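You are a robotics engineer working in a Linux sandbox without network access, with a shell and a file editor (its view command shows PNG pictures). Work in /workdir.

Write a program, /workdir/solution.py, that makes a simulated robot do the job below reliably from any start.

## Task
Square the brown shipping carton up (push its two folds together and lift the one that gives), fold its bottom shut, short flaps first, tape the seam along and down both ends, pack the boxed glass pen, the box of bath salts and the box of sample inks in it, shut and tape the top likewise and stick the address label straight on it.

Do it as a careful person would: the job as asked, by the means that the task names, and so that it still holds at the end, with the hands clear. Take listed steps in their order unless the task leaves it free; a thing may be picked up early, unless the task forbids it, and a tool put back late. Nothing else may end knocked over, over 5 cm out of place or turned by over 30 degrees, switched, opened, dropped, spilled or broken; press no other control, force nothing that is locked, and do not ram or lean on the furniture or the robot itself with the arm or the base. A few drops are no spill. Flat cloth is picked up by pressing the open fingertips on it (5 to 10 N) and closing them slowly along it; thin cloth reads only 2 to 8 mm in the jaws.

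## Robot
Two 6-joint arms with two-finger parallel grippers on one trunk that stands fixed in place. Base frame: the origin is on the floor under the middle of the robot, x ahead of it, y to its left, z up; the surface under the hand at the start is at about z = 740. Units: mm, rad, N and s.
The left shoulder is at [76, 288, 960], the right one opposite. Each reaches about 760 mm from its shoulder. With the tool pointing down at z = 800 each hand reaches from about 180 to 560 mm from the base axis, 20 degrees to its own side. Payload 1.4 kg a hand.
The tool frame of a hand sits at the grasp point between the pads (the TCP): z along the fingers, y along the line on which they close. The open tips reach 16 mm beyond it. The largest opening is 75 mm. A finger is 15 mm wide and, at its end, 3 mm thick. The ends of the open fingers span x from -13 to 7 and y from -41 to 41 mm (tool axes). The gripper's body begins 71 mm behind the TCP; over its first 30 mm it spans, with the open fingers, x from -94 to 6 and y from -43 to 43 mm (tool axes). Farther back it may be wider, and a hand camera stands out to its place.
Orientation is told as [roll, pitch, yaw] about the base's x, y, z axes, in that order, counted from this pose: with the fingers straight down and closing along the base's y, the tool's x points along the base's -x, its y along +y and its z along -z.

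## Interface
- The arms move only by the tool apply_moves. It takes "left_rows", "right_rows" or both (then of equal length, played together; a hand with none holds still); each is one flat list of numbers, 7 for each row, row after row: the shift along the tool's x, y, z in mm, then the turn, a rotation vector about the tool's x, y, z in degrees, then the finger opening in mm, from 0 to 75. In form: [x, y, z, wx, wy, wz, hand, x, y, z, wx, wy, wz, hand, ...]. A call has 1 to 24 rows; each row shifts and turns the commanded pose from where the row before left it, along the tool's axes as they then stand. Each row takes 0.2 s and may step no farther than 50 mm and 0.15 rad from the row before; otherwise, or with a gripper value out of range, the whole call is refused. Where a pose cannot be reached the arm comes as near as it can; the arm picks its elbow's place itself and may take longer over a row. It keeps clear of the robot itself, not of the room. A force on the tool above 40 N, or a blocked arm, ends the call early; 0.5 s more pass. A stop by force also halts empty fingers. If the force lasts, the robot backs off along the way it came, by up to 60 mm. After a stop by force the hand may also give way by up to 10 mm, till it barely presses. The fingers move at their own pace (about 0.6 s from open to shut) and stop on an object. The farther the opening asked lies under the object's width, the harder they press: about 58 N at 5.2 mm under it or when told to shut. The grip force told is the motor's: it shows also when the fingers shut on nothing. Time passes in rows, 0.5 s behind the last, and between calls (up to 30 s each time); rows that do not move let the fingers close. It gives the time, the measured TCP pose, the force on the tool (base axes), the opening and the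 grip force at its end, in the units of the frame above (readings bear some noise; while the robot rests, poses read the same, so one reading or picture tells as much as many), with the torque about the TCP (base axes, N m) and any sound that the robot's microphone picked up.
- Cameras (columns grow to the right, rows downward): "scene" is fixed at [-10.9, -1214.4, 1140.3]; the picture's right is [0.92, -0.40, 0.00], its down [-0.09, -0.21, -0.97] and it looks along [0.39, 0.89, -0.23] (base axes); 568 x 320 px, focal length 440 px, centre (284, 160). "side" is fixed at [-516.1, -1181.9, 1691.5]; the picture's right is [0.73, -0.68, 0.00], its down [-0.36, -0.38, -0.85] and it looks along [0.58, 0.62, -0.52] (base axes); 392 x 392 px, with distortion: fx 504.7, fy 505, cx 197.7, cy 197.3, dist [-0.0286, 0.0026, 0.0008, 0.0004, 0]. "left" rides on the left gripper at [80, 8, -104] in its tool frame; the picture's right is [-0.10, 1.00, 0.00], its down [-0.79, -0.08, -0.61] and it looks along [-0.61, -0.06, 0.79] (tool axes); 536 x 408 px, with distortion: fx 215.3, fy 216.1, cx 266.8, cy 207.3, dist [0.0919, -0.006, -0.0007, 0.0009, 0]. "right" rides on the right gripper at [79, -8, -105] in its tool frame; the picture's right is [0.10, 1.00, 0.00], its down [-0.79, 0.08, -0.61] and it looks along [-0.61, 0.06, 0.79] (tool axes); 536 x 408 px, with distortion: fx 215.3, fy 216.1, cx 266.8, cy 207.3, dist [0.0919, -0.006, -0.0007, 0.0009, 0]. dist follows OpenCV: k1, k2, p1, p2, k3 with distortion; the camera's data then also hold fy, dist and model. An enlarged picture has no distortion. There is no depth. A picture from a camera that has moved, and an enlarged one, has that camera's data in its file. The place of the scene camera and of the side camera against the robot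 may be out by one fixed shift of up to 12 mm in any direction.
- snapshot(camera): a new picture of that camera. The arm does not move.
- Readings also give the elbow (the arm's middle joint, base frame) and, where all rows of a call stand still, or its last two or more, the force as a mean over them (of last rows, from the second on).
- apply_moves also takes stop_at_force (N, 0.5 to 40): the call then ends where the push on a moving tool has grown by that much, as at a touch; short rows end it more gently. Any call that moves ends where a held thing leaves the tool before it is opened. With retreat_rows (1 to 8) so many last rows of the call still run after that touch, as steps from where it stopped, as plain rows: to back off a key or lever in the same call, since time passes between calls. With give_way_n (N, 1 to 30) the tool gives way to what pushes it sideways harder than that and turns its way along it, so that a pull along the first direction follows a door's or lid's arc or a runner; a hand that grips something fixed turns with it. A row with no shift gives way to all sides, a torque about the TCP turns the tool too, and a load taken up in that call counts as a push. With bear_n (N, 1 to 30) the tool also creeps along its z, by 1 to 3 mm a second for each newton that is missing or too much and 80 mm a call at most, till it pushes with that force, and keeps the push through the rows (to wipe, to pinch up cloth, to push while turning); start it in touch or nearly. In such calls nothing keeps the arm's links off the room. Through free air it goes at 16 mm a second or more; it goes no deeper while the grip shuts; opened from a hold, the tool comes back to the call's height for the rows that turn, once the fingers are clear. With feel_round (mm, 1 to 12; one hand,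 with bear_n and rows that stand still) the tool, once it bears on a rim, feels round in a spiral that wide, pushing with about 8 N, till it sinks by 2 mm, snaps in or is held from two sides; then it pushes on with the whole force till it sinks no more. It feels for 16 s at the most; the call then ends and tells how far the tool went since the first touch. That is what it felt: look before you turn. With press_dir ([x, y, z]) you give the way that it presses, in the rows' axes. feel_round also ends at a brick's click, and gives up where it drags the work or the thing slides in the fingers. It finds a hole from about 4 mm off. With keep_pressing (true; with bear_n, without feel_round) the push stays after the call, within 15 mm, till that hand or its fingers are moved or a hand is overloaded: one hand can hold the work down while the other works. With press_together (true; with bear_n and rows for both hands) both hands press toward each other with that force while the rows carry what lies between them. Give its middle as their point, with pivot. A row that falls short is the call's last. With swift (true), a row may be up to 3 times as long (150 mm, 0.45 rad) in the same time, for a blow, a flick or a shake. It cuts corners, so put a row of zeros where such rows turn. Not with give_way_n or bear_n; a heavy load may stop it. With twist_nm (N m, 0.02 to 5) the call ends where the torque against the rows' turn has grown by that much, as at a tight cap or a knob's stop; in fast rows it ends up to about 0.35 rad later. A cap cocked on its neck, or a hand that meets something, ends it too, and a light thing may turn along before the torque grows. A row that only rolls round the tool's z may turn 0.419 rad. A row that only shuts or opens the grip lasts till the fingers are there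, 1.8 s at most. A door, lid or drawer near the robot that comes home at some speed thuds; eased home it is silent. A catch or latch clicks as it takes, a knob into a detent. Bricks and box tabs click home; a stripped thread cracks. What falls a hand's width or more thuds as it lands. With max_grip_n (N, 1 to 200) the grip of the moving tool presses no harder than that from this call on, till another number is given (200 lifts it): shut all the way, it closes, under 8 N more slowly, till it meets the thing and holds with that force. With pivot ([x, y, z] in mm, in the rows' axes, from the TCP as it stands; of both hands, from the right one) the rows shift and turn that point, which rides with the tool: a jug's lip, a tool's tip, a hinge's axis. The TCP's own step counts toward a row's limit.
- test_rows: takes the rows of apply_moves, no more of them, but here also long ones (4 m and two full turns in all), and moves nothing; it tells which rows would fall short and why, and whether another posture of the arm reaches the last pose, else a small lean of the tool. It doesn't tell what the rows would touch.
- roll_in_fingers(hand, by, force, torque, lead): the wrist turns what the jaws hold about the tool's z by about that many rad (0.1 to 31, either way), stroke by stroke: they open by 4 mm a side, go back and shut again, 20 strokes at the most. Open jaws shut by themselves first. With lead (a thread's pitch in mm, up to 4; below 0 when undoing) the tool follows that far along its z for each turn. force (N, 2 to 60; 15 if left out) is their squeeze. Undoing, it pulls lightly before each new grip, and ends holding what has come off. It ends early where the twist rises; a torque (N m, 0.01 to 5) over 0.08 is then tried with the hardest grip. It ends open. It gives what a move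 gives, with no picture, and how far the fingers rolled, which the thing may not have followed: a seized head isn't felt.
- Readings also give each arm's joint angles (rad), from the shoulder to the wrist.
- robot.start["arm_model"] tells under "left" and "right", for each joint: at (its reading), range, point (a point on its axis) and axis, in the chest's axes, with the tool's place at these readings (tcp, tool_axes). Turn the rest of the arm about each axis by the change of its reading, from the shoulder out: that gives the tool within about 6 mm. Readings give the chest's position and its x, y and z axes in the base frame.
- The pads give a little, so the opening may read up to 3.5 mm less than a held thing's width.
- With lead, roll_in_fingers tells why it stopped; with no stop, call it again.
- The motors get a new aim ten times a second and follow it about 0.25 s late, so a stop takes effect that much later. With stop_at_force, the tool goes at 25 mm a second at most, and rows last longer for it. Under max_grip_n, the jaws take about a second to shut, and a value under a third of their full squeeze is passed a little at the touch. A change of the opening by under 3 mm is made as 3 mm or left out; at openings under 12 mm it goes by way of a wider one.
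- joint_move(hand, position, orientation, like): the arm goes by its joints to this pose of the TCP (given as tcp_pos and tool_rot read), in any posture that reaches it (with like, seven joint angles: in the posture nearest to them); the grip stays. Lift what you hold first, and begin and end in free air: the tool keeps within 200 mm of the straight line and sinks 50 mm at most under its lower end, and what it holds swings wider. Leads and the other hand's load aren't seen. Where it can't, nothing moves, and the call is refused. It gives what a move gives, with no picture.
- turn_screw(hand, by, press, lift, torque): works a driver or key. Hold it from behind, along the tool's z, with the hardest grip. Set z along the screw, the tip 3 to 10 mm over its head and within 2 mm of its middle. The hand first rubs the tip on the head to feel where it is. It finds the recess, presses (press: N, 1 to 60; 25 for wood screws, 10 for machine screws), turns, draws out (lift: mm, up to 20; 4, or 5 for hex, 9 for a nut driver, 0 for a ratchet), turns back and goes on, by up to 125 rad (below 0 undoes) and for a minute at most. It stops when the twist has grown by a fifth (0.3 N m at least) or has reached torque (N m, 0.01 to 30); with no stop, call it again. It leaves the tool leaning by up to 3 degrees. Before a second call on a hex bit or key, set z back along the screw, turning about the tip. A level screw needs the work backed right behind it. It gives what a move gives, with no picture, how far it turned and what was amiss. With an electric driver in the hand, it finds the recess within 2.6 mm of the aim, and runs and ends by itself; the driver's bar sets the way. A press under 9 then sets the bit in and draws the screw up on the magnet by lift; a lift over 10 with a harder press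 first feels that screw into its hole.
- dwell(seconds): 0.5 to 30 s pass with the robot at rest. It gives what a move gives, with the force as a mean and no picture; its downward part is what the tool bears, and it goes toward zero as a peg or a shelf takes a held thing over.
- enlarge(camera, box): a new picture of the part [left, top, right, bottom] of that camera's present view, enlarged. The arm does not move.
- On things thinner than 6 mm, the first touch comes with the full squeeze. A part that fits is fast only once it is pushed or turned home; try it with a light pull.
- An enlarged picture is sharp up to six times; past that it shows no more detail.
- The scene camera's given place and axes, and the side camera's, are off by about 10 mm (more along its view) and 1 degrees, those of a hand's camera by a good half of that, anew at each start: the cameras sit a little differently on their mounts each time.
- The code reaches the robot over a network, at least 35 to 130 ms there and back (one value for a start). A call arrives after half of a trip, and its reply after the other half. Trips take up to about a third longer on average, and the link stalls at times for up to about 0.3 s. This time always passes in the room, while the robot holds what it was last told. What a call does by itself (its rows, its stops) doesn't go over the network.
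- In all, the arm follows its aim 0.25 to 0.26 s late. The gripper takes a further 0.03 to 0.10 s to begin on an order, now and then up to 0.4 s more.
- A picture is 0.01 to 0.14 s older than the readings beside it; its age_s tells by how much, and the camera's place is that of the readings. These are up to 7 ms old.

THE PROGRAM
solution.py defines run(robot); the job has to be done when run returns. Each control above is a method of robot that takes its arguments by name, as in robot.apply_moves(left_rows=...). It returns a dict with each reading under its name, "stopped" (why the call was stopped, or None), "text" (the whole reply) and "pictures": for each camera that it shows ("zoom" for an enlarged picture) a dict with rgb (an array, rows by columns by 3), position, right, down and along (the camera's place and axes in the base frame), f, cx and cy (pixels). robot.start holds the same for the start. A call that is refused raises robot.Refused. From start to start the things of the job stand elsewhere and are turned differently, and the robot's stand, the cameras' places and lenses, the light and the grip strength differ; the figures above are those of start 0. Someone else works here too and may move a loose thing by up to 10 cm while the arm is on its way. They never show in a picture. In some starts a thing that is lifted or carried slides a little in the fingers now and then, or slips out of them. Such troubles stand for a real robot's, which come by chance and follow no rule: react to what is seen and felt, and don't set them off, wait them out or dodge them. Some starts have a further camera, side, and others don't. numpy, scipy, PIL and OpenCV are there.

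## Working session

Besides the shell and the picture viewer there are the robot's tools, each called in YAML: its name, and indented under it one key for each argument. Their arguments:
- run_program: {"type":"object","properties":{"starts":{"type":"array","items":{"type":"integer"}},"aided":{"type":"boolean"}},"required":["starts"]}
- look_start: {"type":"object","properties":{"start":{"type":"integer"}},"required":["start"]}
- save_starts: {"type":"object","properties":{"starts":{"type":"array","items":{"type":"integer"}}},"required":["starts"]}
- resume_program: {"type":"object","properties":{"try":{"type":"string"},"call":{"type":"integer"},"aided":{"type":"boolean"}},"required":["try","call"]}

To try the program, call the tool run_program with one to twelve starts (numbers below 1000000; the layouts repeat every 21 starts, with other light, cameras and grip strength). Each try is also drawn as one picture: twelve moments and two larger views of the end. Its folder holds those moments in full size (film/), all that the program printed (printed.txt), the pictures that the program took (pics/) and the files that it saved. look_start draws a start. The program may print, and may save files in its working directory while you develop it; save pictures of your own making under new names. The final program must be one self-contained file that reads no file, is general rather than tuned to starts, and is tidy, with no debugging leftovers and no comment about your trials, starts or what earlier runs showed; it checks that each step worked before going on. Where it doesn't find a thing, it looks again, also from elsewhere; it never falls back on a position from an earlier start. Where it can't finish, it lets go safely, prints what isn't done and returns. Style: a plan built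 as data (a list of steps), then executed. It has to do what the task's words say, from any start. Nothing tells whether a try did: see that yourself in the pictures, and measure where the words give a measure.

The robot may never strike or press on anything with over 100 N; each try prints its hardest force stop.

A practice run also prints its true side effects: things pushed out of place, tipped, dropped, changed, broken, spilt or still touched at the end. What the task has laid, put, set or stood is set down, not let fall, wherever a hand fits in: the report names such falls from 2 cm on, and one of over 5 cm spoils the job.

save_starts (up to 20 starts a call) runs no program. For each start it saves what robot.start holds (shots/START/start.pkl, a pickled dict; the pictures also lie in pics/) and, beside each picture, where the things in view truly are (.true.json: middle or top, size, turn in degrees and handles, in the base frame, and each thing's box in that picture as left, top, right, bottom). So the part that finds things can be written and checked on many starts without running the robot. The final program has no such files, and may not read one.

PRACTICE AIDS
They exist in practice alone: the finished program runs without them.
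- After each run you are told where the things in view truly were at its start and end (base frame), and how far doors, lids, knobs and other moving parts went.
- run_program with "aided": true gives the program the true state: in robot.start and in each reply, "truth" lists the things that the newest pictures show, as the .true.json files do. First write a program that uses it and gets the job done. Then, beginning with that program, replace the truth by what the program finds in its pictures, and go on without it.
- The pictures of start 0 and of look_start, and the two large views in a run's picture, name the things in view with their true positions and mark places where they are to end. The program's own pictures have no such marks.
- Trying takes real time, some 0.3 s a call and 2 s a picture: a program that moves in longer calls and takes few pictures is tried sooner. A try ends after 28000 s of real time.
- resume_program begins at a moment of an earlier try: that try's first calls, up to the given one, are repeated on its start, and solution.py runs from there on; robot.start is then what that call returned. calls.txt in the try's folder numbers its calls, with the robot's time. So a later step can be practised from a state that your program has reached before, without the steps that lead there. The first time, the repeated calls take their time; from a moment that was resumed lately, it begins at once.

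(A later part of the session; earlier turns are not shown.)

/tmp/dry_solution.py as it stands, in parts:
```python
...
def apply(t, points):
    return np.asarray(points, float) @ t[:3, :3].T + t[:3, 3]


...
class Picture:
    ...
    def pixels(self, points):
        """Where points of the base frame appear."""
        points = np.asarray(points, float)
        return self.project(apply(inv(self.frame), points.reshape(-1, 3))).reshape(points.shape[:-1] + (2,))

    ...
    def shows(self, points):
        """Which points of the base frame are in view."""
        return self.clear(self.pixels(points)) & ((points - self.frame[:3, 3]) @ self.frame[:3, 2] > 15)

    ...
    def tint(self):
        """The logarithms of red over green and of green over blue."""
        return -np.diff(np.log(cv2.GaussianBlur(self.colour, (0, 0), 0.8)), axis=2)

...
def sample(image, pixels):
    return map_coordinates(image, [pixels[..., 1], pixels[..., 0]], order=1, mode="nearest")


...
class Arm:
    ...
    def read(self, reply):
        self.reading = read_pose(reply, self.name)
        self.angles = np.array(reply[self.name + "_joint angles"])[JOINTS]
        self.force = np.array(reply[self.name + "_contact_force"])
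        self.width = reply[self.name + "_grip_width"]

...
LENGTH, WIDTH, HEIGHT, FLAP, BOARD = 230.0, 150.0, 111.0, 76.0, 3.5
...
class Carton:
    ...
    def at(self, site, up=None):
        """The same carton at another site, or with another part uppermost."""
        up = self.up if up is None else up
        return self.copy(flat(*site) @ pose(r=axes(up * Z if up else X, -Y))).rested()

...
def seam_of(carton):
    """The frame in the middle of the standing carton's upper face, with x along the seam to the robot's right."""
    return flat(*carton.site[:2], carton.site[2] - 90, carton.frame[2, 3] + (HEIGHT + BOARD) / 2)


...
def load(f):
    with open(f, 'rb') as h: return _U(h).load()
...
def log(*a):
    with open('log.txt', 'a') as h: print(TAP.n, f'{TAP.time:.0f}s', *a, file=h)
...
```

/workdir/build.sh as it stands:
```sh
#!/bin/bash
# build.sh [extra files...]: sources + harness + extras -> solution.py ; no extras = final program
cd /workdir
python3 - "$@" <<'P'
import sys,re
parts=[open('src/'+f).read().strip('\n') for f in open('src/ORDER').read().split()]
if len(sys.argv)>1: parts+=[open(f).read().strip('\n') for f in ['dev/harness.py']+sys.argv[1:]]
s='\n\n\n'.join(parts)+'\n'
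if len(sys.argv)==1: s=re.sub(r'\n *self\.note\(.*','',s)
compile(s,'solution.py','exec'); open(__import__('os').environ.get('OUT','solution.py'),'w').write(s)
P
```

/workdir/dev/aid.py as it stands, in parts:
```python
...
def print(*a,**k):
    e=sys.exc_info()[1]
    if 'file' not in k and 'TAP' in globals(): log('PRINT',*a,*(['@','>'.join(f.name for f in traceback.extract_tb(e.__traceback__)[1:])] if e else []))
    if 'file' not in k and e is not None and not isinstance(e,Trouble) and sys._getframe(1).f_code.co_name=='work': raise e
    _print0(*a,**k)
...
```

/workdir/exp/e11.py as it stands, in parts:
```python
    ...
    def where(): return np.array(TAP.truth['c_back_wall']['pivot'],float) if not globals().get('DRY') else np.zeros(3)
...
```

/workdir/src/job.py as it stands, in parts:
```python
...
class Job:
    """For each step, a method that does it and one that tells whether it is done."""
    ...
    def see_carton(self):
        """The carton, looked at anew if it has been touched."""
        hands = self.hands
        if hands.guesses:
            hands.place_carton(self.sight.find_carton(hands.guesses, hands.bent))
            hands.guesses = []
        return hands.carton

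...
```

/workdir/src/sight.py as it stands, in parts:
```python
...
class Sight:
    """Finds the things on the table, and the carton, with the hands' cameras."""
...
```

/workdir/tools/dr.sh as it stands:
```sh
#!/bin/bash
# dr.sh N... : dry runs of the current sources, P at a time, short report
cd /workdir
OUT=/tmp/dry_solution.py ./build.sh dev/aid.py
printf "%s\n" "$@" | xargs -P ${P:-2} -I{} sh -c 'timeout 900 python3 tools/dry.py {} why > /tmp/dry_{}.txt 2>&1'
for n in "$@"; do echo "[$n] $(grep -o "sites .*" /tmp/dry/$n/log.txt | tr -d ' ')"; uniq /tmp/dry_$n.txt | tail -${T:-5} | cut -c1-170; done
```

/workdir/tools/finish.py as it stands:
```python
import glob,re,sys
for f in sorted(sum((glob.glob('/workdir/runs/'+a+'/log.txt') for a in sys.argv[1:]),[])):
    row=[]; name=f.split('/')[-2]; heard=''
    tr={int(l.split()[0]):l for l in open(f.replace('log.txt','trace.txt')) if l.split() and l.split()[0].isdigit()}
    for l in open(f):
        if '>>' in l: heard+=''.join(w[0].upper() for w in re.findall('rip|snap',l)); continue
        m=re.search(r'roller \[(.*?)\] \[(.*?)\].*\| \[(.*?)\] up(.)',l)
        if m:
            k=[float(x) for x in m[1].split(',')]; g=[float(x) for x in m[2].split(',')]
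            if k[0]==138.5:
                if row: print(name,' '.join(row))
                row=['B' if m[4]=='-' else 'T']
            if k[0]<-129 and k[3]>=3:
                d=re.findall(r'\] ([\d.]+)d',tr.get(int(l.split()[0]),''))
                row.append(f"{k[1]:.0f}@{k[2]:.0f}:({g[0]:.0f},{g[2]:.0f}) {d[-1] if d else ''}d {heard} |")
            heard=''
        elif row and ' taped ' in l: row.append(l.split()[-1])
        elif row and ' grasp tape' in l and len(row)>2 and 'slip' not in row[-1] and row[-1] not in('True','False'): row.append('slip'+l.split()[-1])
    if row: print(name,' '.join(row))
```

```bash
cd /workdir && cat > tools/tapedcheck.py <<'EOF'
import sys
exec(open('/workdir/tools/lib.py').read())
for f in sorted(sum((glob.glob('/workdir/runs/'+a+'/cases/*_taped.pkl') for a in sys.argv[1:]),[])):
    c=load(f); d=os.path.dirname(os.path.dirname(f)); pics=[load(f'{d}/looks/{n:04d}.pkl') for n in c['looks']]
    seam=seam_of(c['carton']); out=[]
    for name,side in (('left',1),('right',-1)):
        end=-side*(LENGTH/2+BOARD)
        stations=np.array([[x,0,0] for x in np.linspace(0,.92*end,6)]+[[end,0,-z] for z in (12,20,28,36,44)])
        points=apply(seam,stations+np.multiply.outer([-7,7,-48,48],Y)[:,None]); best=np.full(len(stations),-1.); k=0
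        for p in pics:
            if (p.arm if isinstance(p.arm,str) else p.arm.name)!=name: continue
            k+=1; r=sample(cv2.blur(p.tint[...,0],(3,3)),p.pixels(points))
            best=np.maximum(best,np.where(p.shows(points).all(axis=0),r[:2].min(axis=0)-r[2:].mean(axis=0),-1))
        out.append(f"{name[0]}{k} top {best[:6].min():.2f} tail "+' '.join(f'{b:5.2f}' for b in best[6:]))
    print(f.split('/')[-3],f.split('/')[-1][:4],c['found'],' | '.join(out))
EOF
python3 tools/tapedcheck.py '08[67]_*'
```

```text
086_start24 0388 True l1 top 0.17 tail  0.24  0.26  0.25  0.25  0.24 | r3 top 0.20 tail  0.15  0.12  0.12  0.11  0.10
086_start24 0810 True l1 top 0.17 tail  0.22  0.21  0.21  0.19  0.19 | r3 top 0.18 tail  0.21  0.20  0.20  0.21  0.21
086_start25 0389 True l1 top 0.16 tail  0.24  0.23  0.23  0.21  0.21 | r3 top 0.20 tail  0.19  0.20  0.20  0.20  0.21
086_start25 0801 True l2 top 0.11 tail  0.23  0.22  0.20  0.20  0.18 | r2 top 0.21 tail  0.21  0.20  0.21  0.22  0.20
086_start38 0459 False l4 top -1.00 tail  0.25  0.10  0.01  0.00  0.01 | r0 top -1.00 tail -1.00 -1.00 -1.00 -1.00 -1.00
086_start38 0558 True l1 top 0.17 tail  0.23  0.23  0.24  0.23  0.23 | r3 top 0.20 tail  0.19  0.18  0.19  0.18  0.19
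086_start38 1013 True l1 top 0.15 tail  0.22  0.22  0.22  0.22  0.20 | r1 top 0.20 tail  0.20  0.20  0.19  0.19  0.18
086_start39 0389 True l1 top 0.18 tail  0.19  0.17  0.19  0.20  0.20 | r3 top 0.19 tail  0.17  0.18  0.16  0.16  0.17
086_start39 0798 True l1 top 0.19 tail  0.14  0.15  0.11  0.12  0.12 | r1 top 0.21 tail  0.17  0.13  0.15  0.14  0.15
086_start40 0413 True l1 top 0.17 tail  0.18  0.15  0.17  0.18  0.19 | r1 top 0.21 tail  0.16  0.16  0.15  0.15  0.15
086_start40 0884 True l1 top 0.16 tail  0.19  0.19  0.19  0.19  0.18 | r1 top 0.20 tail  0.19  0.19  0.19  0.19  0.19
086_start56 0360 True l1 top 0.16 tail  0.20  0.20  0.20  0.18  0.18 | r3 top 0.19 tail  0.13  0.12  0.12  0.09  0.09
086_start56 0824 True l1 top 0.19 tail  0.20  0.20  0.18  0.18  0.17 | r1 top 0.20 tail  0.15  0.15  0.15  0.15  0.16
087_start26 0421 True l1 top 0.17 tail  0.20  0.21  0.21  0.21  0.21 | r2 top 0.21 tail  0.19  0.17  0.19  0.18  0.18
087_start26 0848 True l1 top 0.16 tail  0.22  0.21  0.20  0.20  0.20 | r1 top 0.20 tail  0.19  0.20  0.18  0.17  0.18
087_start27 0462 True l1 top 0.19 tail  0.23  0.23  0.24  0.23  0.23 | r3 top 0.21 tail  0.18  0.18  0.18  0.17  0.16
087_start27 0872 True l1 top 0.18 tail  0.20  0.19  0.19  0.17  0.18 | r1 top 0.21 tail  0.15  0.15  0.14  0.14  0.14
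087_start28 0500 True l1 top 0.17 tail  0.21  0.20  0.20  0.21  0.21 | r2 top 0.20 tail  0.17  0.16  0.16  0.16  0.17
087_start28 0941 False l4 top 0.19 tail  0.20  0.03  0.01  0.01  0.03 | r0 top -1.00 tail -1.00 -1.00 -1.00 -1.00 -1.00
087_start28 1022 True l1 top 0.17 tail  0.19  0.18  0.19  0.18  0.15 | r1 top 0.21 tail  0.18  0.18  0.16  0.17  0.17
087_start30 0620 True l1 top 0.17 tail  0.22  0.24  0.23  0.20 -0.01 | r3 top 0.20 tail  0.17  0.17  0.17  0.16  0.16
087_start30 1072 True l2 top 0.18 tail  0.22  0.20  0.19  0.21  0.19 | r1 top 0.20 tail  0.16  0.17  0.15  0.14  0.15
087_start31 0438 True l1 top 0.07 tail  0.21  0.21  0.21  0.23  0.21 | r4 top 0.18 tail  0.16  0.16  0.14  0.15  0.14
087_start31 0933 True l1 top 0.16 tail  0.23  0.23  0.19  0.20  0.20 | r4 top 0.17 tail  0.15  0.15  0.14  0.13  0.13
087_start33 0436 True l1 top 0.17 tail  0.20  0.21  0.22  0.20  0.19 | r3 top 0.19 tail  0.19  0.18  0.19  0.18  0.17
087_start33 0966 True l1 top 0.19 tail  0.17  0.15  0.15  0.12 -1.00 | r1 top 0.18 tail  0.19  0.18  0.18  0.19  0.18
```

```bash
cd /workdir && for n in $(seq 0 19); do grep -o "sites .*" /tmp/dry/$n/log.txt 2>/dev/null | tr -d ' ' | sed "s/^/[$n] /"; done > /tmp/sites_before.txt; cat /tmp/sites_before.txt | cut -c1-200 | head -3; time STOP=3 T=1 tools/dr.sh $(seq 0 19) > /tmp/sites_after.txt; cut -c1-200 /tmp/sites_after.txt
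```

```text
[0] sites{1:[405,-165,3],-1:[415,-170,3],0:[380.0,-230.0,3.0]}{1:40,-1:33}{1:[360.0,-210.0,3.0],-1:[415.0,-170.0,3.0]}[405-1653]
[1] sites{1:[450,-165,3],-1:[430,-170,3],0:[410.0,-200.0,-5.0]}{1:40,-1:40}{1:[435.0,-165.0,3.0],-1:[430.0,-170.0,3.0]}[450-1653]
[3] sites{1:[450,-165,3],-1:[430,-170,3],0:[410.0,-200.0,-5.0]}{1:40,-1:40}{1:[450.0,-165.0,3.0],-1:[430.0,-170.0,3.0]}[450-1653]
[0] sites{1:[405,-165,3],-1:[415,-170,3],0:[380.0,-215.0,3.0]}{1:33,-1:33}{1:[360.0,-210.0,3.0],-1:[415.0,-170.0,3.0]}[405-1653]
0 dry: robot s 0 cpu s 40
[1] sites{1:[450,-165,3],-1:[430,-170,3],0:[410.0,-200.0,-5.0]}{1:40,-1:40}{1:[435.0,-165.0,3.0],-1:[430.0,-170.0,3.0]}[450-1653]
1 dry: robot s 0 cpu s 20
[2] sites{1:[435,-180,3],-1:[430,-170,3],0:[350.0,-245.0,3.0]}{1:33,-1:33}{1:[375.0,-240.0,11.0],-1:[430.0,-185.0,-5.0]}[435-1803]
2 dry: robot s 0 cpu s 75
[3] sites{1:[450,-165,3],-1:[430,-170,3],0:[410.0,-200.0,-5.0]}{1:40,-1:40}{1:[450.0,-165.0,3.0],-1:[430.0,-170.0,3.0]}[450-1653]
3 dry: robot s 0 cpu s 19
[4] sites{1:[450,-165,3],-1:[430,-170,3],0:[410.0,-200.0,3.0]}{1:40,-1:40}{1:[390.0,-180.0,11.0],-1:[430.0,-170.0,3.0]}[450-1653]
4 dry: robot s 0 cpu s 31
[5] sites{1:[450,-165,3],-1:[430,-170,3],0:[410.0,-200.0,3.0]}{1:40,-1:40}{1:[420.0,-165.0,11.0],-1:[430.0,-170.0,3.0]}[450-1653]
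5 dry: robot s 0 cpu s 21
[6] sites{1:[450,-165,3],-1:[430,-170,3],0:[410.0,-200.0,-5.0]}{1:40,-1:40}{1:[450.0,-165.0,3.0],-1:[430.0,-170.0,3.0]}[450-1653]
6 dry: robot s 0 cpu s 20
[7] sites{1:[450,-165,3],-1:[430,-170,3],0:[380.0,-200.0,-5.0]}{1:40,-1:40}{1:[405.0,-165.0,11.0],-1:[430.0,-170.0,11.0]}[450-1653]
7 dry: robot s 0 cpu s 39
[8] sites{1:[450,-165,3],-1:[430,-170,3],0:[410.0,-200.0,-5.0]}{1:40,-1:40}{1:[450.0,-165.0,11.0],-1:[430.0,-170.0,3.0]}[450-1653]
8 dry: robot s 0 cpu s 19
[9] sites{1:[480,-165,3],-1:[475,-170,3],0:[470.0,-200.0,-5.0]}{1:40,-1:40}{1:[480.0,-180.0,3.0],-1:[475.0,-170.0,3.0]}[480-1803]
9 dry: robot s 0 cpu s 40
[10] sites{1:[450,-165,3],-1:[430,-170,3],0:[365.0,-215.0,3.0]}{1:40,-1:40}{1:[420.0,-210.0,11.0],-1:[430.0,-170.0,3.0]}[450-1653]
10 dry: robot s 0 cpu s 43
[11] sites{1:[450,-165,3],-1:[430,-170,3],0:[425.0,-200.0,-5.0]}{1:40,-1:40}{1:[450.0,-165.0,11.0],-1:[430.0,-170.0,3.0]}[450-1653]
11 dry: robot s 0 cpu s 22
[12] sites{1:[450,-165,3],-1:[430,-170,3],0:[395.0,-200.0,-5.0]}{1:40,-1:40}{1:[405.0,-195.0,11.0],-1:[430.0,-170.0,3.0]}[450-1653]
12 dry: robot s 0 cpu s 25
[13] sites{1:[450,-165,3],-1:[430,-170,3],0:[410.0,-200.0,-5.0]}{1:40,-1:40}{1:[450.0,-165.0,11.0],-1:[430.0,-170.0,3.0]}[450-1653]
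13 dry: robot s 0 cpu s 19
[14] sites{1:[450,-165,3],-1:[430,-170,3],0:[380.0,-200.0,3.0]}{1:40,-1:40}{1:[390.0,-195.0,11.0],-1:[430.0,-170.0,3.0]}[450-1653]
14 dry: robot s 0 cpu s 37
[15] sites{1:[420,-180,3],-1:[430,-185,3],0:[320.0,-230.0,3.0]}{1:40,-1:40}{1:[315.0,-270.0,3.0],-1:[340.0,-215.0,-5.0]}[420-1803]
15 dry: robot s 0 cpu s 299
[16] sites{1:[450,-165,3],-1:[430,-170,3],0:[410.0,-200.0,-5.0]}{1:40,-1:40}{1:[435.0,-165.0,11.0],-1:[430.0,-170.0,3.0]}[450-1653]
16 dry: robot s 0 cpu s 19
[17] sites{1:[435,-180,3],-1:[430,-170,3],0:[365.0,-230.0,3.0]}{1:40,-1:40}{1:[375.0,-210.0,11.0],-1:[385.0,-185.0,3.0]}[435-1803]
17 dry: robot s 0 cpu s 52
[18] sites{1:[450,-165,3],-1:[430,-170,3],0:[410.0,-200.0,3.0]}{1:40,-1:40}{1:[420.0,-180.0,11.0],-1:[430.0,-170.0,3.0]}[450-1653]
18 dry: robot s 0 cpu s 22
[19] sites{1:[435,-180,3],-1:[430,-185,3],0:[335.0,-230.0,3.0]}{1:40,-1:40}{1:[345.0,-300.0,-5.0],-1:[355.0,-230.0,-5.0]}[435-1803]
19 dry: robot s 0 cpu s 169
real	8m42.234s
user	17m0.755s
sys	0m13.497s
```

```bash
cd /workdir && sed -n 72,140p dev/aid.py; cat exp/x.py; cat build.sh
```

```text
def _(real,self,arm,thing,carton):
    n=len(LOOKS); r=real(self,arm,thing,carton); record('inside',looks=LOOKS[n:],carton=carton,name=thing.name,before=thing.frame,found=r)
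    f=tframe(thing) if aided() else None
    if f is None: log('  inside',thing.name,r); return r
    d=inv(floor_of(truth_carton(G=JOB.G)))@f; log('  inside',thing.name,r,d[:3,3],round(wrap(heading(d[:,0]),180)),TAP.truth[TK[thing.name]]['tilt'])
    return r
@wrap_method(Job,'survey')
def _(real,self):
    self.G=self.calibration.carton@inv(carton_of(TAP.truth)) if TAP.truth else np.eye(4)
    log('  calib',self.calibration.place,*[a.errors[:11] for a in self.rig.arms]); real(self)
    log('  table',self.sight.table[:2,3],round(heading(self.sight.table[:,0]),1),'board',self.rig.obstacles['room'][0].frame[:2,3])
@wrap_method(Job,'choose_sites')
def _(real,self):
    real(self); log('  sites',{k:v.tolist() for k,v in self.sites.items()},self.slants,{k:v.tolist() for k,v in self.stands.items()},self.landings[TOP])
@wrap_method(Job,'labelled')
def _(real,self):
    r=real(self)
    if self.label_laid: log('  labelled',r,TAP.truth.get('address_label'))
    return r
_print0=print
def print(*a,**k):
    e=sys.exc_info()[1]
    if 'file' not in k and 'TAP' in globals(): log('PRINT',*a,*(['@','>'.join(f.name for f in traceback.extract_tb(e.__traceback__)[1:])] if e else []))
    if 'file' not in k and e is not None and not isinstance(e,Trouble) and sys._getframe(1).f_code.co_name=='work': raise e
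    _print0(*a,**k)
_work0=work
BEGUN=[None]; PATIENCE=520
@wrap_method(Rig,'call')
def _(real,self,*a,**k):
    r=real(self,*a,**k); BEGUN[0]=BEGUN[0] or TAP.time
    if TAP.time-BEGUN[0]>PATIENCE: log('IMPATIENT'); raise StopIteration
    return r
def work(job,step):
    k=(PLAN+TIDYING).index(step); log('STEP',k,step.name); BEGUN[:]=[TAP.time or None]; t0=time.process_time(); ok=_work0(job,step)
    log('  end',ok,f'cpu{time.process_time()-t0:.0f}'); job.next=k+1
    if k>=2: job.calibration.views=[]
    if ok and k>=2 and not globals().get('DRY'): checkpoint(job,f's{k+1}')
    if (not ok and STOP_ON_FAIL) or k==STOP_AFTER: raise StopIteration
    return ok
STOP_ON_FAIL=True
_run0=run; _Job0=Job.__init__
def run(robot):
    global JOB
    job=begin(robot,RESUME)
    for steps in (PLAN,TIDYING): steps[:]=[s._replace(do=getattr(Job,s.do.__name__),done=getattr(Job,s.done.__name__)) for s in steps]
    def init(self,robot):
        global JOB
        JOB=self
        if job: self.label_pressed=False; self.slants={}; self.stands={}; self.landings={}; self.attempt=0; vars(self).update(vars(job)); vars(self.carrying).setdefault('lost',[]); [vars(a).setdefault('thickness',20.) for a in self.rig.arms]
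        else: _Job0(self,robot)
    Job.__init__=init
    if job:
        _w=globals()['work']; globals()['work']=lambda j,s: (PLAN+TIDYING).index(s)<job.next or _w(j,s)
    try: _run0(TAP)
    except StopIteration: print('stopped after step',JOB.next-1)
    except Exception: print(traceback.format_exc()[-900:])
RESUME='076_start6/ck_0241*'; STOP_AFTER=13
#!/bin/bash
# build.sh [extra files...]: sources + harness + extras -> solution.py ; no extras = final program
cd /workdir
python3 - "$@" <<'P'
import sys,re
parts=[open('src/'+f).read().strip('\n') for f in open('src/ORDER').read().split()]
if len(sys.argv)>1: parts+=[open(f).read().strip('\n') for f in ['dev/harness.py']+sys.argv[1:]]
s='\n\n\n'.join(parts)+'\n'
if len(sys.argv)==1: s=re.sub(r'\n *self\.note\(.*','',s)
compile(s,'solution.py','exec'); open(__import__('os').environ.get('OUT','solution.py'),'w').write(s)
P
```

```bash
cd /workdir && cat > exp/x.py <<'EOF'
RESUME='087_start30/ck_0360*'; STOP_AFTER=12
_taped0=Job.taped; FIRST=[1]
def _taped(self,end):
    if FIRST:
        FIRST.pop(); c=self.hands.carton
        for off in ([-60,-380,50],[80,260,-60]):
            wrong=c.at(c.site+off); self.hands.guesses=[wrong,wrong]; self.hands.bent=[]; log('wrong guess',off); self.see_carton()
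    return _taped0(self,end)
_taped.__name__='taped'; Job.taped=_taped
EOF
./build.sh dev/aid.py exp/x.py
```

```text
(no output)
```

resume_program:
  try: "087_start30"
  call: 360
  aided: true

```text
start 30: the program ran to its end; ended at 891 s after 157 calls; force stops 0; side effects: none; picture: runs/088_start30/film.png
truly, at the start (base frame, mm): brown shipping carton middle [539.0, -157.0, 742.0], turned -101.0 degrees; boxed glass pen middle [524.0, 248.0, 756.0], turned -74.0 degrees; brown shipping carton inside top [490.0, -148.0, 818.0], turned -101.0 degrees; box of bath salts middle [692.0, 233.0, 760.0], turned -124.0 degrees; box of sample inks middle [594.0, 64.0, 762.0], turned -59.0 degrees; address label middle [718.0, 73.0, 815.0], turned -112.0 degrees; brown shipping carton front bottom flap middle [447.0, -140.0, 742.0], turned to 0.0 degrees (shut 90.0, open 0.0); brown shipping carton left bottom flap middle [458.0, -101.0, 748.0], turned to 0.0 degrees (shut 90.0, open 0.0); brown shipping carton back bottom flap middle [419.0, -287.0, 751.0], turned to 0.0 degrees (shut 90.0, open 0.0); brown shipping carton right bottom flap middle [415.0, -327.0, 744.0], turned to -0.0 degrees (shut 90.0, open 0.0); brown shipping carton left wall middle [546.0, -118.0, 748.0], turned to 2.0 degrees (shut 90.0, open 0.0); brown shipping carton back wall middle [511.0, -304.0, 751.0], turned to 178.0 degrees (shut 90.0, open 0.0); brown shipping carton right wall middle [504.0, -344.0, 744.0], turned to 2.0 degrees (shut 90.0, open 0.0); brown shipping carton front top flap middle [631.0, -174.0, 742.0], turned to 0.0 degrees (shut 90.0, open 0.0); brown shipping carton left top flap middle [635.0, -134.0, 748.0], turned to 0.0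 degrees (shut 90.0, open 0.0); brown shipping carton back top flap middle [603.0, -322.0, 751.0], turned to 0.0 degrees (shut 90.0, open 0.0)
truly, at the end (base frame, mm): brown shipping carton middle [412.0, -177.0, 871.0], turned -49.0 degrees; boxed glass pen middle [443.0, 376.0, 756.0], turned -89.0 degrees; brown shipping carton inside top [470.0, -127.0, 921.0], turned -49.0 degrees; box of bath salts middle [692.0, 233.0, 760.0], turned -124.0 degrees; box of sample inks middle [531.0, 400.0, 762.0], turned 91.0 degrees; address label middle [718.0, 73.0, 815.0], turned -112.0 degrees; brown shipping carton left bottom flap middle [419.0, -69.0, 923.0], turned to 90.6 degrees (shut 90.0, open 0.0); brown shipping carton right bottom flap middle [524.0, -187.0, 923.0], turned to 90.0 degrees (shut 90.0, open 0.0); brown shipping carton left wall middle [395.0, -40.0, 871.0], turned to 88.3 degrees (shut 90.0, open 0.0); brown shipping carton front bottom flap middle [441.0, -152.0, 927.0], turned to 90.3 degrees (shut 90.0, open 0.0); brown shipping carton back bottom flap middle [502.0, -105.0, 927.0], turned to 90.3 degrees (shut 90.0, open 0.0); brown shipping carton right wall middle [548.0, -217.0, 871.0], turned to 88.3 degrees (shut 90.0, open 0.0); brown shipping carton left top flap middle [396.0, -40.0, 782.0], turned to 1.1 degrees (shut 90.0, open 0.0); brown shipping carton back wall middle [531.0, -80.0, 871.0], turned to 91.7 degrees (shut 90.0, open 0.0); brown shipping carton right top flap middle [548.0, -217.0, 782.0], turned to 0.0 degrees (shut 90.0, open 0.0); brown shipping carton front top flap middle [412.0, -177.0, 778.0], turned to 0.1 degrees (shut 90.0, open 0.0)
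truly, parts that move: brown shipping carton front bottom flap turns from 90 (shut) to 0 (open) degrees: 0 at the start, 0 to 90.4 on the way, 90.3 at the end; brown shipping carton left bottom flap turns from 90 (shut) to 0 (open) degrees: 0 at the start, 0 to 150.1 on the way, 90.6 at the end; brown shipping carton back bottom flap turns from 90 (shut) to 0 (open) degrees: 0 at the start, 0 to 90.3 on the way, 90.3 at the end; brown shipping carton right bottom flap turns from 90 (shut) to 0 (open) degrees: -0 at the start, -0 to 145.8 on the way, 90 at the end; brown shipping carton left wall turns from 90 (shut) to 0 (open) degrees: 2 at the start, 2 to 135 on the way, 88.3 at the end; brown shipping carton back wall turns from 90 (shut) to 0 (open) degrees: 178 at the start, 45 to 178 on the way, 91.7 at the end; brown shipping carton right wall turns from 90 (shut) to 0 (open) degrees: 2 at the start, 2 to 135 on the way, 88.3 at the end; brown shipping carton front top flap turns from 90 (shut) to 0 (open) degrees: 0 at the start, -3.6 to 4 on the way, 0.1 at the end
stopped after step 12
```

```bash
cd /workdir && grep -v "borne\|>>" runs/088_start30/log.txt | cut -c1-175 | head -70; python3 tools/finish.py '088_*'
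```

```text
360 0s STEP 12 tape the bottom
360 0s wrong guess [-60, -380, 50]
378 667s   seen [486.6, 27.2, 45.5] up-1.00 c87.7 [54,87,47,88] [-1,0,2,1] cpu7
378 667s   true [486.8, 24.6, 46.2] up-1.00 c88.4 [53,88,48,91] [-1,0,2,1] 
378 667s wrong guess [80, 260, -60]
397 698s   seen [489.0, 24.8, 45.5] up-1.00 c88.8 [53,87,47,88] [1,4,2,-1] cpu7
397 698s   true [486.7, 24.6, 46.2] up-1.00 c88.4 [53,88,48,91] [-1,0,2,1] 
403 710s   . arrived l[ 1.8 -0.4  1. ] r[ 0.5  0.3 -0.7] | [486.8, 24.6, 46.2] up-1.00 c88.4 [53,88,48,91] [-1,0,2,1]
412 719s   . pushed l[ 1.4  0.8 -2.6] r[ 0.5  1.1 -3.7] | [562.4, -60.1, 38.8] up-1.00 c88.2 [53,88,47,91] [-1,0,2,1]
417 731s   seen [564.2, -61.0, 39.0] up-1.00 c88.5 [52,87,48,88] [1,2,2,0] cpu1
417 731s   true [562.4, -60.4, 38.9] up-1.00 c88.2 [53,88,47,91] [-1,0,2,1] 
422 745s   . arrived l[-0.4 -1.1  0.1] r[-0.3  0.3 -0.1] | [562.4, -60.4, 38.9] up-1.00 c88.2 [53,88,47,91] [-1,0,1,1]
432 756s   . pushed l[ 0.7  2.2 -0.3] r[-1.4  1.7 -1.7] | [469.7, -133.5, 40.3] up-1.00 c88.2 [53,88,47,91] [0,0,0,1]
437 767s   seen [469.9, -133.7, 40.3] up-1.00 c87.4 [53,87,49,88] [0,1,2,2] cpu1
437 767s   true [469.3, -133.5, 40.4] up-1.00 c88.2 [53,88,47,91] [0,0,0,1] 
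443 778s   relook 1 tape gun [ 419.4 -615.5] 35 err [-4.   0.4  3.7] -0.3 tilt 0 
451 785s   grasp0 tape gun [ 0.6 -0.4 -1.4] [-0.1 -2.1 -0.1] w 22.0 true-old [ 3.1  2.1 -2.4] 0
453 787s   grasp tape gun [-0.4 -0.1 -1.6] [-0.1 -1.5  0.1] w 22.0 true-old [ 2.1  0.9 -3.7] 1
457 796s   grasp tape gun [-0.7  0.2 -0.8] [-0.  -1.  -0.1] w 22.0 true-old [ 1.4 -1.5 -2. ] 92
463 804s   . arrived l[0.4 1.4 0. ] r[ 0.5  2.3 14.5] | [469.3, -133.5, 40.4] up-1.00 c88.2 [53,88,47,91] [0,0,0,1]
466 809s   . roller [138.5, -52.0, 90.0, 0.0, 0.0] [144.6, 7.5, -40.5] l[ 3.4  4.9 -4.4] r[ 3.1  0.9 12.8] | [469.3, -134.2, 40.4] up-1.00 c88.2 [90,90,90,91] [0,0,0,1]
471 814s   . roller [130.5, -52.0, 90.0, 0.0, 0.0] [135.9, 4.6, -43.0] l[ 6.9 -0.3 -4.4] r[ 2.6 -1.  10. ] | [469.3, -134.2, 40.4] up-1.00 c88.2 [90,90,90,91] [0,0,0,1]
472 816s   . roller [130.5, -44.0, 90.0, -5.0, 0.0] [121.7, 1.6, -40.7] l[ 8.  -1.3 -2.5] r[-2.7  5.   2.8] | [466.1, -132.4, 40.3] up-1.00 c88.2 [90,90,90,91] [0,0,0,1]
473 818s   . roller [130.5, -14.0, 90.0, -5.0, 0.0] [120.2, 0.1, -12.8] l[ 8.6 -1.8 -1.9] r[-3.7  4.9  0.3] | [465.2, -131.9, 40.4] up-1.00 c88.2 [90,90,90,91] [0,0,0,1]
474 819s   . roller [130.5, -4.0, 90.0, -5.0, 0.0] [119.4, 0.0, -2.7] l[ 8.6 -1.8 -1.9] r[-3.4  5.4  0.3] | [465.2, -131.9, 40.4] up-1.00 c88.2 [90,90,90,91] [0,0,0,1]
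475 820s   . roller [130.5, 0.0, 90.0, -5.0, 0.0] [119.7, -0.4, 2.7] l[ 8.6 -1.8 -1.9] r[-3.6  4.9  1.7] | [464.6, -131.6, 40.3] up-1.00 c88.2 [90,90,90,91] [0,0,0,1]
476 821s   . roller [130.5, 4.0, 90.0, -5.0, 0.0] [82.3, -0.6, 13.8] l[ 7.8 -1.1 -4. ] r[-16.8  24.2   4.6] | [469.3, -133.2, 40.4] up-1.00 c88.3 [90,90,90,91] [0,0,1,1]
477 824s   . roller [50.0, 12.0, 60.0, -0.9, -6.0] [43.8, -0.6, 10.6] l[ 8.  -1.4 -3.7] r[-2.   1.6 -0.2] | [469.3, -133.2, 40.4] up-1.00 c88.3 [90,90,90,91] [0,0,1,1]
481 834s   . roller [-100.0, 12.0, 30.0, -0.9, -6.0] [-109.6, 4.8, 8.2] l[-1.2 -0.1 -1.7] r[-2.4  3.5  3. ] | [458.8, -128.3, 40.3] up-1.00 c88.3 [90,90,90,91] [0,0,1,1]
484 839s   . arrived l[-0.2 -0.1 -0.4] r[-2.6  4.3  2.9] | [458.4, -128.2, 40.3] up-1.00 c88.3 [90,90,90,91] [0,0,1,1]
485 841s   . braced l[-4.6  1.8 -4.4] r[-2.4  4.1  3.3] | [469.3, -133.2, 40.4] up-1.00 c88.3 [90,90,90,91] [0,0,1,1]
486 842s   . roller [-108.0, 12.0, 30.0, -1.8, -4.5] [-126.8, 7.8, 4.0] l[-4.2  2.4 -4.2] r[-6.6  8.9  1.5] | [469.3, -133.2, 40.4] up-1.00 c88.3 [90,90,90,91] [0,0,1,1]
487 843s   . roller [-113.0, 12.0, 30.0, -1.8, -4.5] [-135.5, 4.8, -12.8] l[-4.5  2.2 -4. ] r[ -8.1  10.3 -13.9] | [469.3, -133.2, 40.4] up-1.00 c88.3 [90,90,90,91] [0,0,1,1]
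488 844s   . roller [-130.5, -8.0, 30.0, 1.0, 0.0] [-131.6, -0.0, -6.9] l[-4.5  2.2 -4. ] r[ 0.  -2.   4.3] | [469.3, -133.2, 40.4] up-1.00 c88.3 [90,90,90,91] [0,0,1,1]
489 847s   . roller [-130.5, -18.0, 30.0, 5.0, 0.0] [-127.5, -0.7, -11.7] l[-5.3  1.2 -4. ] r[ 4.  -3.9  8.9] | [469.3, -133.2, 40.4] up-1.00 c88.3 [90,90,90,91] [0,0,1,1]
490 849s   . roller [-130.5, -48.0, 30.0, 5.0, 0.0] [-128.1, -1.0, -42.6] l[-5.3  1.2 -4. ] r[ 3.  -4.   8.3] | [469.3, -133.2, 40.4] up-1.00 c88.3 [90,90,90,91] [0,0,1,1]
491 850s   . roller [-130.5, -48.0, 46.0, 3.0, 0.0] [-129.5, 3.1, -39.8] l[-5.6  1.  -4.3] r[ 1.1 -1.8  9.4] | [469.3, -133.2, 40.4] up-1.00 c88.3 [90,90,90,91] [0,0,1,1]
492 851s   . roller [-132.4, -48.0, 52.0, 3.0, 0.0] [-131.2, 3.3, -39.9] l[-5.6  1.  -4.3] r[ 1.  -1.   8.6] | [469.3, -133.2, 40.4] up-1.00 c88.3 [90,90,90,91] [0,0,1,1]
493 853s   . roller [-140.4, -48.0, 52.0, 0.0, 0.0] [-142.1, 3.5, -42.2] l[-4.9  1.9 -4.3] r[ 0.6 -0.   7.3] | [469.3, -133.2, 40.4] up-1.00 c88.3 [90,90,90,91] [0,0,1,1]
500 867s   grasp tape gun unseen w 22.0 true-old [ 7.1  4.8 -7.2] 4
508 876s   relook 1 tape gun [ 425.2 -612.7] 35 err [-3.   0.7  4. ] -0.4 tilt 0 
512 882s   seen [469.8, -131.3, 39.5] up-1.00 c87.9 [90,90,90,90] [-1,2,2,1] cpu1
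512 882s   true [469.3, -133.3, 40.4] up-1.00 c88.3 [90,90,90,91] [0,0,1,1] 
517 891s   taped True
517 891s   end True cpu22
517 891s CHECKPOINT s13
088_start30 B -18@30:(-128,-12) 2.4d R | -48@30:(-128,-43) 2.6d R | -48@46:(-130,-40) 2.1d  | -48@52:(-131,-40) 1.7d S | slip4 True
```

```bash
cd /workdir
./build.sh dev/aid.py
```

```text
(no output)
```

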